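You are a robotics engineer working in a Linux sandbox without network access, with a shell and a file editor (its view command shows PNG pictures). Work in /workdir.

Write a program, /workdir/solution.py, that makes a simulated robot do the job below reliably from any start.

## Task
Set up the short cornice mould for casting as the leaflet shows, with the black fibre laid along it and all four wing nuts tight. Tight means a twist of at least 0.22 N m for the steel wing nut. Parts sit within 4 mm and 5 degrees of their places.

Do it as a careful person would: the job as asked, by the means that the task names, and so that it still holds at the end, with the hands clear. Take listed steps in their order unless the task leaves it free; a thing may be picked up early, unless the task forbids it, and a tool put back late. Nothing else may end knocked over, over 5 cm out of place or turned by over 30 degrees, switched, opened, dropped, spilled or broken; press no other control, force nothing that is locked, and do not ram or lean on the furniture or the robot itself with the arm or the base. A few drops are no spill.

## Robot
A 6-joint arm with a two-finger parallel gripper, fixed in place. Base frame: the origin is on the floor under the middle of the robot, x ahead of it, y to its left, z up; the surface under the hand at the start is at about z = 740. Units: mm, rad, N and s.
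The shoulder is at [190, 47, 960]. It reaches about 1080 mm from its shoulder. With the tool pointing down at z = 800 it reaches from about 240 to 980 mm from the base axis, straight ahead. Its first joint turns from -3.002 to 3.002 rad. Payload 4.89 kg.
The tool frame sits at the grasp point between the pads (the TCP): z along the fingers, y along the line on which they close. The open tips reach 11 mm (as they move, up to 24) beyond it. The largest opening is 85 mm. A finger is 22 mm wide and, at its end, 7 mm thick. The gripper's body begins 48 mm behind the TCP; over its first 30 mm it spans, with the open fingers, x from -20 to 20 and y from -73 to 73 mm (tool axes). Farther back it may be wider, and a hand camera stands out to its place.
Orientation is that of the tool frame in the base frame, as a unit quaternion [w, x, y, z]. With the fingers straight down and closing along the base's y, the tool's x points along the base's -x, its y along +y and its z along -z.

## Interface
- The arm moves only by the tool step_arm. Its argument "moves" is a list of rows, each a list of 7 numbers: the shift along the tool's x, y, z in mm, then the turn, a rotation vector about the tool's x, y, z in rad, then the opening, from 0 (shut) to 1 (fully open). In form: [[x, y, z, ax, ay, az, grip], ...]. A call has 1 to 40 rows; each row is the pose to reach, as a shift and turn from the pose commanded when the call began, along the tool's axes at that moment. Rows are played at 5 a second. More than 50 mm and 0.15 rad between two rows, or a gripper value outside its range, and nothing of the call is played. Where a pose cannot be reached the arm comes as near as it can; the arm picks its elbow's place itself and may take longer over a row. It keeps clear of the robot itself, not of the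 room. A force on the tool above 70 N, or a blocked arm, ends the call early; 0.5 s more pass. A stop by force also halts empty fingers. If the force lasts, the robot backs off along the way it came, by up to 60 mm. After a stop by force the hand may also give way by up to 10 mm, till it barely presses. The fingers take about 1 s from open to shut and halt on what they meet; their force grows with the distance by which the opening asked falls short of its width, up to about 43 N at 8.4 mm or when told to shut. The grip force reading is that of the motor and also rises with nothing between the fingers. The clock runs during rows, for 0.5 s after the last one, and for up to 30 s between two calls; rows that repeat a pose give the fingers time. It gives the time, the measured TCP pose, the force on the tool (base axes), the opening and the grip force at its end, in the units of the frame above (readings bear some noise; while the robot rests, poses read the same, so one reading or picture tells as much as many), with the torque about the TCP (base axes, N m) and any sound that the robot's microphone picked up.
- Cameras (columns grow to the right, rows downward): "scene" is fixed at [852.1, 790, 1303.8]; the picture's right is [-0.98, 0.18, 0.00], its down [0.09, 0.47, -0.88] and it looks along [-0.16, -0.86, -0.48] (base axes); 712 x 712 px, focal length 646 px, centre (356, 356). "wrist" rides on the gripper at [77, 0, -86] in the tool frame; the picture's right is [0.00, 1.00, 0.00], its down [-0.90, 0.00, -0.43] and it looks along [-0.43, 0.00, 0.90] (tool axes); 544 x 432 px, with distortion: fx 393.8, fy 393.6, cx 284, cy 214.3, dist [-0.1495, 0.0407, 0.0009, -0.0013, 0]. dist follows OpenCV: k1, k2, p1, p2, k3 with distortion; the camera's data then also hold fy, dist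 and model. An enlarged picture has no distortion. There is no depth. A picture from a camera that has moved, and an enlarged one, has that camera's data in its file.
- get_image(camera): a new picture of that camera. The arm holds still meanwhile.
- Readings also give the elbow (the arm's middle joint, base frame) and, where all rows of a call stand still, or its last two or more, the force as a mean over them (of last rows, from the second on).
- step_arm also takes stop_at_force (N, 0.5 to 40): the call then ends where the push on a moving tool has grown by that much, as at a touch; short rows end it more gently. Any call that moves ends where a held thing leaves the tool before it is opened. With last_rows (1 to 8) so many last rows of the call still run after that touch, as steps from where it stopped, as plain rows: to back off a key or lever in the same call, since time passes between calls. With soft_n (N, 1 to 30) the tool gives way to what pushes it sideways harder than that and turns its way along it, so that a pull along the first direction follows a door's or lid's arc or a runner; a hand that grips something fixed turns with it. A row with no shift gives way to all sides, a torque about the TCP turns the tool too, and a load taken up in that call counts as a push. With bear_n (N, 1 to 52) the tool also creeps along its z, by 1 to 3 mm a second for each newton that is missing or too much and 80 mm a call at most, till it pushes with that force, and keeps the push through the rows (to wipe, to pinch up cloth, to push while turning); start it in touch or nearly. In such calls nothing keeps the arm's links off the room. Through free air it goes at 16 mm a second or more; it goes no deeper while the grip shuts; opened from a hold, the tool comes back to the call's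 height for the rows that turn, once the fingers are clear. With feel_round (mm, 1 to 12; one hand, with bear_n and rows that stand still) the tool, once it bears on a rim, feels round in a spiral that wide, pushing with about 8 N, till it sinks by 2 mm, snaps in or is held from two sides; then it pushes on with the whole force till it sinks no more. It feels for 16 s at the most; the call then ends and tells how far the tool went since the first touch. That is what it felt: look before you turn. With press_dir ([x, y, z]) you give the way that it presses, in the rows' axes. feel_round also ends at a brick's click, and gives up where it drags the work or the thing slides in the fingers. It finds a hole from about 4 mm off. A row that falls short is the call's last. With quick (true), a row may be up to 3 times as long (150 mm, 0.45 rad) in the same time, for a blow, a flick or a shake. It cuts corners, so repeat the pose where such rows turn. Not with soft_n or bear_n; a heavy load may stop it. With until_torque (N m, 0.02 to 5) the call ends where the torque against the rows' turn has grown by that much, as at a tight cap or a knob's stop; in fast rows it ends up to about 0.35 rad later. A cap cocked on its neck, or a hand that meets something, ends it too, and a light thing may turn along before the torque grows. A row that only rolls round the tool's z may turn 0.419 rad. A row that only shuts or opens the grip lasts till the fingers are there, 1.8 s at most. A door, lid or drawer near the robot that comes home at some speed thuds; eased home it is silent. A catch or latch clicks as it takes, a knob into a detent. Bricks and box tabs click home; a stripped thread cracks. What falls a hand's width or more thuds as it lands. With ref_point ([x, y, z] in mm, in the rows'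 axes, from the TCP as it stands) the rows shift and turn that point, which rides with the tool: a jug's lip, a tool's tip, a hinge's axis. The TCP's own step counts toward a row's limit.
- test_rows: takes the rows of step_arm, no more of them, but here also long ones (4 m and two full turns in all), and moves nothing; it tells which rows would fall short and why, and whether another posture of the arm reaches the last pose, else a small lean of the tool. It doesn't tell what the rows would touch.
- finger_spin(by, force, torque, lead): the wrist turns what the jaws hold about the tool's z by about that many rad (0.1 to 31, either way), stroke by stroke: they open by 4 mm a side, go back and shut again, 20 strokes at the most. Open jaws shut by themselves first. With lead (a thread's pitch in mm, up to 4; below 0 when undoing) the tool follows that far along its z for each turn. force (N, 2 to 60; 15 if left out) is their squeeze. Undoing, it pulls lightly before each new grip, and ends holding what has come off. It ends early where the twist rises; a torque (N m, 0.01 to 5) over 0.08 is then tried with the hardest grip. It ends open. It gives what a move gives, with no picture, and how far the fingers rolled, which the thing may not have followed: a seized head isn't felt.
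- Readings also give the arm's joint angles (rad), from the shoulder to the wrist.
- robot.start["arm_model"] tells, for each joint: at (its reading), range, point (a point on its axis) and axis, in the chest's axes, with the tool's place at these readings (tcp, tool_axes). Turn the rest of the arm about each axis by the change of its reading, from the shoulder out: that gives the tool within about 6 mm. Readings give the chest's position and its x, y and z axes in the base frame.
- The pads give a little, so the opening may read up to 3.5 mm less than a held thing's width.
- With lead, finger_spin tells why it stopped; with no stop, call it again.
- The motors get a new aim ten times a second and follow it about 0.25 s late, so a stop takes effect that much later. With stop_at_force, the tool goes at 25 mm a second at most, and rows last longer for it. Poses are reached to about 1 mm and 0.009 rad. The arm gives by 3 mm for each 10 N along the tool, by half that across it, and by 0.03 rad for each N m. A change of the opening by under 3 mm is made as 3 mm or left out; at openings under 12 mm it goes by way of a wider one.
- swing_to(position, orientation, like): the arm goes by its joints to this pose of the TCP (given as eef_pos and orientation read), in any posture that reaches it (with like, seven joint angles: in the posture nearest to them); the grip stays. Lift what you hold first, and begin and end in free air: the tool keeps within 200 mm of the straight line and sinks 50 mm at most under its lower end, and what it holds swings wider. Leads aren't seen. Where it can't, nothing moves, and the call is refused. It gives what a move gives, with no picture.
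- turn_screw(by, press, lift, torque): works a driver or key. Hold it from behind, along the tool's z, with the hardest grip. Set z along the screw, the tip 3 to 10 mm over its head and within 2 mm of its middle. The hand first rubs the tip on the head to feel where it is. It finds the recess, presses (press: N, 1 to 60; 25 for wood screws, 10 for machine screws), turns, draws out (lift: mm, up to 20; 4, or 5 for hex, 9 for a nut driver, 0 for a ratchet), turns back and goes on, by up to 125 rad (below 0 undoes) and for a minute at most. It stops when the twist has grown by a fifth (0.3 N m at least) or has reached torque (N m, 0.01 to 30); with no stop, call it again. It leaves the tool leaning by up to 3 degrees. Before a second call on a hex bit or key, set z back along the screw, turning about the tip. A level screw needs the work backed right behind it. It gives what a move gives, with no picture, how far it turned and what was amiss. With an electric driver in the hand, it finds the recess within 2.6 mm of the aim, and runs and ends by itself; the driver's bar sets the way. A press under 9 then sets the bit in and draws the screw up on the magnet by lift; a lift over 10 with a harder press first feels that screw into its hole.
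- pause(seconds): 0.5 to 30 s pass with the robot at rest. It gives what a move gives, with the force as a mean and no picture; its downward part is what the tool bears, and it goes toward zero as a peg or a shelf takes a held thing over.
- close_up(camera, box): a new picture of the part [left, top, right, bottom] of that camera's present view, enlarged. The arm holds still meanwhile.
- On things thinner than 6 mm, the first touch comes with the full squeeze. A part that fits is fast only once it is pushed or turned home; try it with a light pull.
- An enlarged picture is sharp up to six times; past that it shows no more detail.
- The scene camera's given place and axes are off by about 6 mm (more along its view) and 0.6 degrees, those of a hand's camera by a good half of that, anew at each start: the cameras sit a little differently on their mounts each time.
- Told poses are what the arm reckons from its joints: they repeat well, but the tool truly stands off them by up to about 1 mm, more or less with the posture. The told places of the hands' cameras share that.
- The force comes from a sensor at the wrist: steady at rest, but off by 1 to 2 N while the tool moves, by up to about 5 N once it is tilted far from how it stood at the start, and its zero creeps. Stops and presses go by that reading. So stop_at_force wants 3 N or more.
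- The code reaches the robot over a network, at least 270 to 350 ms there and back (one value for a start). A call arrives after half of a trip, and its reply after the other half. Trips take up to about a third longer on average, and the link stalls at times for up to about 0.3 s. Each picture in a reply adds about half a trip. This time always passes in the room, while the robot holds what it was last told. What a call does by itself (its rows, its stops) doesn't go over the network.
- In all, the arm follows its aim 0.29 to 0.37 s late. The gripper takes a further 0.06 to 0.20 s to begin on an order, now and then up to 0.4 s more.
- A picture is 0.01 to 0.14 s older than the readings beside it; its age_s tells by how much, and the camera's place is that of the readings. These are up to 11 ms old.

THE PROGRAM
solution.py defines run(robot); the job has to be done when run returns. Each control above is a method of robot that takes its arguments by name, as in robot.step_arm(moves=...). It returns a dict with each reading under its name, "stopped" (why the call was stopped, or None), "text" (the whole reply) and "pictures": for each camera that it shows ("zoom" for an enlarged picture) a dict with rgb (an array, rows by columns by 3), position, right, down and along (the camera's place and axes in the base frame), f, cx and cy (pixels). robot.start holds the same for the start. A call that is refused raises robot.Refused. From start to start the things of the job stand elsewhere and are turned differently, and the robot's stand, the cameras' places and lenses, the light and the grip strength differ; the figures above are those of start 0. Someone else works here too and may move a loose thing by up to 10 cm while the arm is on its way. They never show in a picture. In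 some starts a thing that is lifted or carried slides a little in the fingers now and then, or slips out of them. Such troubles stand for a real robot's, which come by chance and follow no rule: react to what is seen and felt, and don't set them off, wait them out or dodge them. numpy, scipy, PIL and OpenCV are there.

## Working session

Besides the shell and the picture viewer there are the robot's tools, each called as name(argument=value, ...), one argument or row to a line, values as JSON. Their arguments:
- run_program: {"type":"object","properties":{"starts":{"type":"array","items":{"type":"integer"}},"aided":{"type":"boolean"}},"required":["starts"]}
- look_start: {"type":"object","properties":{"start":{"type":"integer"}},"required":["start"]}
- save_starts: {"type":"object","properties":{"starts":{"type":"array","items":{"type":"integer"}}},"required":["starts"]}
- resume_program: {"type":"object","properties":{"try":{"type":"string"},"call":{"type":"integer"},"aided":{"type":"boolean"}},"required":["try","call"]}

Start 0 reads:
time_s: 0.0
eef_pos: [379.5, -492.9, 1085.7]
orientation: [0.0, 0.0, 1.0, 0.0]
force: [0.0, 0.0, 0.0]
moment: [0.0, 0.0, 0.0]
grip_width: 85.0
gripper_force: 0.2
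joint angles: [-1.225, 0.197, 0.0, 1.499, 1.696, 1.571, -1.227]
elbow: [95.0, -76.1, 1377.0]
chest position: [0.0, -0.1, 959.9]
chest axes: [[1.0, 0.0002, 0.0], [-0.0002, 1.0, 0.0], [0.0, 0.0, 1.0]]
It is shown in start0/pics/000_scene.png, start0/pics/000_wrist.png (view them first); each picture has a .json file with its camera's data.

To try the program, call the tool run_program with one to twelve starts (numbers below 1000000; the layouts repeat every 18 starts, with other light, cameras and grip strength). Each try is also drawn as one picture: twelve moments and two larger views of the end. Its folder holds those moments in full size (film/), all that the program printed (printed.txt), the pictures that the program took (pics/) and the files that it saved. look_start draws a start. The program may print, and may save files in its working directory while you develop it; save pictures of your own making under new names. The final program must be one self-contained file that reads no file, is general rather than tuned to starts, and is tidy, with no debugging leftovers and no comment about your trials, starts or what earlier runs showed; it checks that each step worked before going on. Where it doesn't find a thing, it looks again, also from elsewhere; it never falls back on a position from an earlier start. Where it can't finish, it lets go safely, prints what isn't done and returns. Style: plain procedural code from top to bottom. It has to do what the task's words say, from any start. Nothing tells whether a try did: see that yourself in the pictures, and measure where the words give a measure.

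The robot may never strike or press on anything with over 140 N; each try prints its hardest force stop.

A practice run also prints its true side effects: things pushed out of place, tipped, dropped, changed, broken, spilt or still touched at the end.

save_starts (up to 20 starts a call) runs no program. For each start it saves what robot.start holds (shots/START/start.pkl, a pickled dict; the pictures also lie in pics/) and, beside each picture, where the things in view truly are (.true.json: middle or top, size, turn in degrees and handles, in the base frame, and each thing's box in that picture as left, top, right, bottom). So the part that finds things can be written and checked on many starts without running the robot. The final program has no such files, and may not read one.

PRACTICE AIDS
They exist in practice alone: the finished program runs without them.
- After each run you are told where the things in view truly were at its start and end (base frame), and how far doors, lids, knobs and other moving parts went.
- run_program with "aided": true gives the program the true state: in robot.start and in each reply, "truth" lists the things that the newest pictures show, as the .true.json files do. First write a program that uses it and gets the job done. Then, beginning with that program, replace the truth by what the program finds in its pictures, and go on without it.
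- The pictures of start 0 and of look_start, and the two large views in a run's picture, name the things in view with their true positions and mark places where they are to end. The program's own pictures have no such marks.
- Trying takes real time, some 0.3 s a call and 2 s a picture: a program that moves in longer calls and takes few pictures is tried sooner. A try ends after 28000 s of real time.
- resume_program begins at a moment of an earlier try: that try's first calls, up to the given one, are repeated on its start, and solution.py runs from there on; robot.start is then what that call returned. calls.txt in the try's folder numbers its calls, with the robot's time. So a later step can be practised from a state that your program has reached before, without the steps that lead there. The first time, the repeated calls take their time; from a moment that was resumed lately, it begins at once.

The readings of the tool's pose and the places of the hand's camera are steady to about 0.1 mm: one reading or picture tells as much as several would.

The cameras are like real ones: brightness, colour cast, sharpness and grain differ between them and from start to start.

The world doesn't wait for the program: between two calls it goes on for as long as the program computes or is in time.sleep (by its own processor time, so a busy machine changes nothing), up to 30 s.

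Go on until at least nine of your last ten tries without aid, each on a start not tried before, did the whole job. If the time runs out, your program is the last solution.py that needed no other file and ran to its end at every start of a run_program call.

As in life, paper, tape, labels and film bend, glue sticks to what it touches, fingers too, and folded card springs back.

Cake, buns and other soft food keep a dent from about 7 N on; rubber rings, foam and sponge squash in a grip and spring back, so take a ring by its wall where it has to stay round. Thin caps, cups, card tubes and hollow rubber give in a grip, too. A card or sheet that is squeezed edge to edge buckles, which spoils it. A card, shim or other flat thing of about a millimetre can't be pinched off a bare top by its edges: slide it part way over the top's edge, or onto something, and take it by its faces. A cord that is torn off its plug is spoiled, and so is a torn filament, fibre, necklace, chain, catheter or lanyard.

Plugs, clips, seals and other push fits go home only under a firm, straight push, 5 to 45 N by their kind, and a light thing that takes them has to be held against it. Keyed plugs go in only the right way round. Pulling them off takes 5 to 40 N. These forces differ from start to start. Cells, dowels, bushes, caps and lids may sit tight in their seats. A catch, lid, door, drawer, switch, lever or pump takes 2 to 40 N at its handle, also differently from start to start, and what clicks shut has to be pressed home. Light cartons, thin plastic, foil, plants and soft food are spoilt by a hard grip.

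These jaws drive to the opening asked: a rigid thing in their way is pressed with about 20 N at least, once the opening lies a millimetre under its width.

```bash
cd /workdir && ls -laR . | head -50 && cat start0/pics/*.json
```

```text
.:
total 16
drwxr-xr-x  4 agent agent 4096 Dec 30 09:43 .
drwxr-xr-x 22 root  root  4096 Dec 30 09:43 ..
drwxr-xr-x  2 agent agent 4096 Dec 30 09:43 pics
drwxr-xr-x  3 agent agent 4096 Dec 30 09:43 start0

./pics:
total 8
drwxr-xr-x 2 agent agent 4096 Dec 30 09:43 .
drwxr-xr-x 4 agent agent 4096 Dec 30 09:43 ..

./start0:
total 12
drwxr-xr-x 3 agent agent 4096 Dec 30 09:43 .
drwxr-xr-x 4 agent agent 4096 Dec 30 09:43 ..
drwxr-xr-x 2 agent agent 4096 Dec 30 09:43 pics

./start0/pics:
total 972
drwxr-xr-x 2 agent agent   4096 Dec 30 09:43 .
drwxr-xr-x 3 agent agent   4096 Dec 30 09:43 ..
-rw-r--r-- 1 agent agent    196 Jan  1  1970 000_scene.json
-rw-r--r-- 1 agent agent 675984 Jan  1  1970 000_scene.png
-rw-r--r-- 1 agent agent    271 Jan  1  1970 000_wrist.json
-rw-r--r-- 1 agent agent 296626 Jan  1  1970 000_wrist.png
{"position": [852.1, 790.0, 1303.8], "right": [-0.9837, 0.1799, 0.0], "down": [0.0864, 0.4724, -0.8771], "along": [-0.1578, -0.8628, -0.4802], "f": 646.0, "cx": 356.0, "cy": 356.0, "age_s": 0.112}{"position": [303.0, -493.2, 1172.3], "right": [-0.0022, 1.0, 0.0001], "down": [0.9026, 0.0019, 0.4303], "along": [0.4303, 0.001, -0.9026], "f": 393.8, "cx": 284.0, "cy": 214.3, "fy": 393.6, "dist": [-0.1495, 0.0407, 0.0009, -0.0013, 0], "model": "radial", "age_s": 0.05}
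```

View /workdir/start0/pics/000_scene.png

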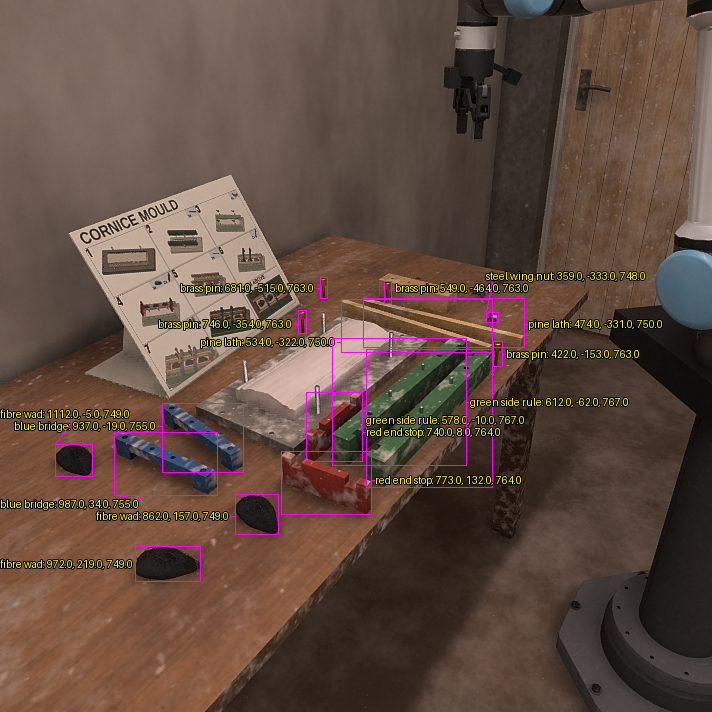

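View /workdir/start0/pics/000_wrist.png

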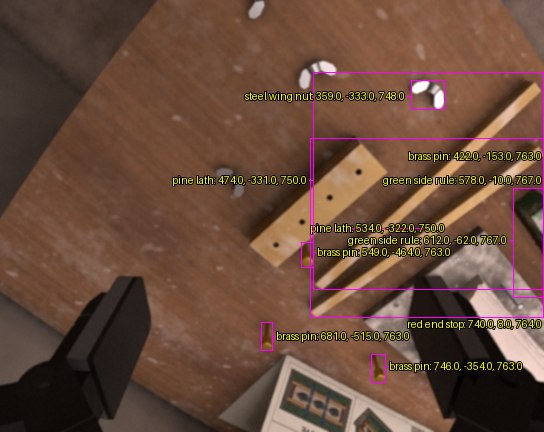

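save_starts(
  starts=[0,1,2,3,4,5,6,7,8,9,10,11,12,13,14,15,16,17],
)

```text
shots/0: start.pkl, pics/000_scene.true.json, pics/000_wrist.true.json
shots/1: start.pkl, pics/000_scene.true.json, pics/000_wrist.true.json
shots/2: start.pkl, pics/000_scene.true.json, pics/000_wrist.true.json
shots/3: start.pkl, pics/000_scene.true.json, pics/000_wrist.true.json
shots/4: start.pkl, pics/000_scene.true.json, pics/000_wrist.true.json
shots/5: start.pkl, pics/000_scene.true.json, pics/000_wrist.true.json
shots/6: start.pkl, pics/000_scene.true.json, pics/000_wrist.true.json
shots/7: start.pkl, pics/000_scene.true.json, pics/000_wrist.true.json
shots/8: start.pkl, pics/000_scene.true.json, pics/000_wrist.true.json
shots/9: start.pkl, pics/000_scene.true.json, pics/000_wrist.true.json
shots/10: start.pkl, pics/000_scene.true.json, pics/000_wrist.true.json
shots/11: start.pkl, pics/000_scene.true.json, pics/000_wrist.true.json
shots/12: start.pkl, pics/000_scene.true.json, pics/000_wrist.true.json
shots/13: start.pkl, pics/000_scene.true.json, pics/000_wrist.true.json
shots/14: start.pkl, pics/000_scene.true.json, pics/000_wrist.true.json
shots/15: start.pkl, pics/000_scene.true.json, pics/000_wrist.true.json
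shots/16: start.pkl, pics/000_scene.true.json, pics/000_wrist.true.json
shots/17: start.pkl, pics/000_scene.true.json, pics/000_wrist.true.json
```

```bash
cd /workdir && nproc && free -g && python3 -c "import cv2,scipy,numpy,sys;print(cv2.__version__,scipy.__version__,numpy.__version__,sys.version)"; pip list 2>/dev/null
```

```text
2
               total        used        free      shared  buff/cache   available
Mem:               3           0           3           0           0           3
Swap:              0           0           0
4.12.0 1.16.1 2.3.5 3.13.15 (main, Aug  5 2026, 12:25:43) [GCC 15.3.0]
```

```bash
cd /workdir && ls shots/0 shots/0/pics && cat shots/0/pics/000_scene.true.json && echo && cat shots/0/pics/000_wrist.true.json && python3 -c "
import pickle
d=pickle.load(open('shots/0/start.pkl','rb'))
for k,v in d.items():
    if k!='pictures': print(k,':',v)
for k,v in d['pictures'].items():
    print(k,{a:(b if a!='rgb' else b.shape) for a,b in v.items()})
"
```

```text
shots/0:
pics
start.pkl

shots/0/pics:
000_scene.json
000_scene.png
000_scene.true.json
000_wrist.json
000_wrist.png
000_wrist.true.json
{"time_s": 0.0, "things": [{"name": "green side rule", "centre": [578.0, -10.0, 767.0], "size": [360.0, 30.0, 54.0], "yaw": 46.0, "tilt": 0, "foot_top_z": [740.0, 794.0], "box": [366, 349, 492, 487]}, {"name": "red end stop", "centre": [740.0, 8.0, 764.0], "size": [12.0, 130.0, 48.0], "yaw": -44.0, "tilt": 0, "foot_top_z": [740.0, 788.0], "box": [306, 392, 362, 461]}, {"name": "pine lath", "centre": [534.0, -322.0, 750.0], "size": [348.0, 14.0, 20.0], "yaw": -48.0, "tilt": 0, "foot_top_z": [740.0, 760.0], "box": [341, 299, 492, 352]}, {"name": "blue bridge", "centre": [937.0, -19.0, 755.0], "size": [18.0, 174.0, 30.0], "yaw": -145.0, "tilt": 0, "foot_top_z":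 [740.0, 770.0], "box": [162, 403, 243, 472]}, {"name": "green side rule", "centre": [612.0, -62.0, 767.0], "size": [360.0, 30.0, 54.0], "yaw": -136.0, "tilt": 0, "foot_top_z": [740.0, 794.0], "box": [332, 338, 466, 465]}, {"name": "red end stop", "centre": [773.0, 132.0, 764.0], "size": [12.0, 130.0, 48.0], "yaw": 50.0, "tilt": 0, "foot_top_z": [740.0, 788.0], "box": [281, 451, 371, 514]}, {"name": "pine lath", "centre": [474.0, -331.0, 750.0], "size": [348.0, 14.0, 20.0], "yaw": -42.0, "tilt": 0, "foot_top_z": [740.0, 760.0], "box": [363, 298, 524, 347]}, {"name": "blue bridge", "centre": [987.0, 34.0, 755.0], "size": [18.0, 174.0, 30.0], "yaw": -132.0, "tilt": 0, "foot_top_z": [740.0, 770.0], "box": [114, 432, 217, 495]}, {"name": "fibre wad", "centre": [862.0, 157.0, 749.0], "size": [74.0, 38.0, 19.0], "yaw": 118.0, "tilt": 0, "foot_top_z": [740.0, 759.0], "box": [235, 494, 278, 534]}, {"name": "fibre wad", "centre": [972.0, 219.0, 749.0], "size": [74.0, 38.0, 19.0], "yaw": 163.0, "tilt": 0, "foot_top_z": [740.0, 759.0], "box": [135, 546, 200, 581]}, {"name": "fibre wad", "centre": [1112.0, -5.0, 749.0], "size": [74.0, 38.0, 19.0], "yaw": 122.0, "tilt": 0, "foot_top_z": [740.0, 759.0], "box": [55, 444, 92, 476]}, {"name": "brass pin", "centre": [549.0, -464.0, 763.0], "size": [14.0, 14.0, 47.0], "yaw": 54.0, "tilt": 0, "foot_top_z": [740.0, 787.0], "box": [384, 281, 391, 303]}, {"name": "brass pin", "centre": [681.0, -515.0, 763.0], "size": [14.0, 14.0, 47.0], "yaw": -123.0, "tilt": 0, "foot_top_z": [740.0, 787.0], "box": [320, 277, 327, 298]}, {"name": "brass pin", "centre": [422.0, -153.0, 763.0], "size": [14.0, 14.0, 47.0], "yaw": -71.0, "tilt": 0, "foot_top_z": [740.0, 787.0], "box": [493, 341, 502, 366]}, {"name": "brass pin", "centre": [746.0, -354.0, 763.0], "size":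 [14.0, 14.0, 47.0], "yaw": 59.0, "tilt": 0, "foot_top_z": [740.0, 787.0], "box": [298, 310, 306, 333]}, {"name": "steel wing nut", "centre": [359.0, -333.0, 748.0], "size": [41.0, 15.0, 19.0], "yaw": 60.0, "tilt": 90, "foot_top_z": [740.0, 755.0], "box": [486, 312, 498, 322]}]}
{"time_s": 0.0, "things": [{"name": "green side rule", "centre": [578.0, -10.0, 767.0], "size": [360.0, 30.0, 54.0], "yaw": 46.0, "tilt": 0, "foot_top_z": [740.0, 794.0], "box": [553, 167, 577, 217]}, {"name": "red end stop", "centre": [740.0, 8.0, 764.0], "size": [12.0, 130.0, 48.0], "yaw": -44.0, "tilt": 0, "foot_top_z": [740.0, 788.0], "box": [569, 320, 574, 330]}, {"name": "pine lath", "centre": [534.0, -322.0, 750.0], "size": [348.0, 14.0, 20.0], "yaw": -48.0, "tilt": 0, "foot_top_z": [740.0, 760.0], "box": [310, 138, 543, 317]}, {"name": "blue bridge", "centre": [937.0, -19.0, 755.0], "size": [18.0, 174.0, 30.0], "yaw": -145.0, "tilt": 0, "foot_top_z": [740.0, 770.0]}, {"name": "green side rule", "centre": [612.0, -62.0, 767.0], "size": [360.0, 30.0, 54.0], "yaw": -136.0, "tilt": 0, "foot_top_z": [740.0, 794.0], "box": [513, 188, 576, 297]}, {"name": "red end stop", "centre": [773.0, 132.0, 764.0], "size": [12.0, 130.0, 48.0], "yaw": 50.0, "tilt": 0, "foot_top_z": [740.0, 788.0]}, {"name": "pine lath", "centre": [474.0, -331.0, 750.0], "size": [348.0, 14.0, 20.0], "yaw": -42.0, "tilt": 0, "foot_top_z": [740.0, 760.0], "box": [313, 72, 543, 289]}, {"name": "blue bridge", "centre": [987.0, 34.0, 755.0], "size": [18.0, 174.0, 30.0], "yaw": -132.0, "tilt": 0, "foot_top_z": [740.0, 770.0]}, {"name": "fibre wad", "centre": [862.0, 157.0, 749.0], "size": [74.0, 38.0, 19.0], "yaw": 118.0, "tilt": 0, "foot_top_z": [740.0, 759.0]}, {"name": "fibre wad", "centre": [972.0, 219.0, 749.0], "size": [74.0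, 38.0, 19.0], "yaw": 163.0, "tilt": 0, "foot_top_z": [740.0, 759.0]}, {"name": "fibre wad", "centre": [1112.0, -5.0, 749.0], "size": [74.0, 38.0, 19.0], "yaw": 122.0, "tilt": 0, "foot_top_z": [740.0, 759.0]}, {"name": "brass pin", "centre": [549.0, -464.0, 763.0], "size": [14.0, 14.0, 47.0], "yaw": 54.0, "tilt": 0, "foot_top_z": [740.0, 787.0], "box": [301, 242, 313, 267]}, {"name": "brass pin", "centre": [681.0, -515.0, 763.0], "size": [14.0, 14.0, 47.0], "yaw": -123.0, "tilt": 0, "foot_top_z": [740.0, 787.0], "box": [261, 322, 272, 350]}, {"name": "brass pin", "centre": [422.0, -153.0, 763.0], "size": [14.0, 14.0, 47.0], "yaw": -71.0, "tilt": 0, "foot_top_z": [740.0, 787.0], "box": [558, 149, 576, 166]}, {"name": "brass pin", "centre": [746.0, -354.0, 763.0], "size": [14.0, 14.0, 47.0], "yaw": 59.0, "tilt": 0, "foot_top_z": [740.0, 787.0], "box": [371, 354, 385, 382]}, {"name": "steel wing nut", "centre": [359.0, -333.0, 748.0], "size": [41.0, 15.0, 19.0], "yaw": 60.0, "tilt": 90, "foot_top_z": [740.0, 755.0], "box": [411, 80, 444, 109]}]}stopped : None
text : time_s: 0.0
eef_pos: [379.5, -492.9, 1085.7]
orientation: [0.0, 0.0, 1.0, 0.0]
force: [0.0, 0.0, 0.0]
moment: [0.0, 0.0, 0.0]
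grip_width: 85.0
gripper_force: 0.2
joint angles: [-1.225, 0.197, 0.0, 1.499, 1.696, 1.571, -1.227]
elbow: [95.0, -76.1, 1377.0]
chest position: [0.0, -0.1, 959.9]
chest axes: [[1.0, 0.0002, 0.0], [-0.0002, 1.0, 0.0], [0.0, 0.0, 1.0]]
time_s : 0.0
eef_pos : [379.5, -492.9, 1085.7]
orientation : [0.0, 0.0, 1.0, 0.0]
force : [0.0, 0.0, 0.0]
moment : [0.0, 0.0, 0.0]
grip_width : 85.0
gripper_force : 0.2
joint angles : [-1.225, 0.197, 0.0, 1.499, 1.696, 1.571, -1.227]
elbow : [95.0, -76.1, 1377.0]
chest position : [0.0, -0.1, 959.9]
chest axes : [[1.0, 0.0002, 0.0], [-0.0002, 1.0, 0.0], [0.0, 0.0, 1.0]]
arm_model : {'at': [-1.22592, 0.19652, 0.0, 1.49959, 1.69594, 1.57062, -1.22644], 'range': [[-2.96706, 2.96706], [-1.65806, 1.95477], [0.0, 0.0], [0.03491, 2.86234], [-1.15192, 4.76475], [-2.96706, 2.96706], [-3.05433, 3.05433]], 'point': [[60.0, 0.0, 0.0], [189.9, 46.6, 0.0], [189.9, 46.6, 0.0], [94.6, -75.8, 416.8], [226.1, -441.8, 367.8], [345.6, -398.9, 367.8], [379.4, -493.0, 267.8]], 'axis': [[0.0, 0.0, 1.0], [0.9411, 0.338, 0.0], [0.0, 0.0, 0.0], [0.9411, 0.338, 0.0], [-0.9411, -0.338, 0.0], [-0.338, 0.9411, 0.0002], [0.0001, 0.0002, -1.0]], 'slides': [False, False, False, False, False, False, False], 'tcp': [379.5, -492.9, 125.7], 'tool_axes': [[-1.0, -0.0004, -0.0001], [-0.0004, 1.0, 0.0002], [0.0001, 0.0002, -1.0]]}
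scene {'position': array([ 852.1,  790. , 1303.8]), 'right': array([-0.9837,  0.1799,  0.    ]), 'down': array([ 0.0864,  0.4724, -0.8771]), 'along': array([-0.1578, -0.8628, -0.4802]), 'f': 646.0, 'cx': 356.0, 'cy': 356.0, 'age_s': 0.112, 'rgb': (712, 712, 3)}
wrist {'position': array([ 303. , -493.2, 1172.3]), 'right': array([-2.2e-03,  1.0e+00,  1.0e-04]), 'down': array([0.9026, 0.0019, 0.4303]), 'along': array([ 0.4303,  0.001 , -0.9026]), 'f': 393.8, 'cx': 284.0, 'cy': 214.3, 'fy': 393.6, 'dist': array([-0.1495,  0.0407,  0.0009, -0.0013,  0.    ]), 'model': 'radial', 'age_s': 0.05, 'rgb': (432, 544, 3)}
```

```bash
cd /workdir && mkdir -p v && python3 -c "
from PIL import Image
for g in range(3):
    M=Image.new('RGB',(712*3,712*2))
    for i in range(6):
        M.paste(Image.open(f'shots/{g*6+i}/pics/000_scene.png'),((i%3)*712,(i//3)*712))
    M.save(f'v/scenes{g}.png')
M=Image.new('RGB',(544*4,432*5))
for i in range(18):
    M.paste(Image.open(f'shots/{i}/pics/000_wrist.png'),((i%4)*544,(i//4)*432))
M.save('v/wrists.png')
"
```

```text
(no output)
```

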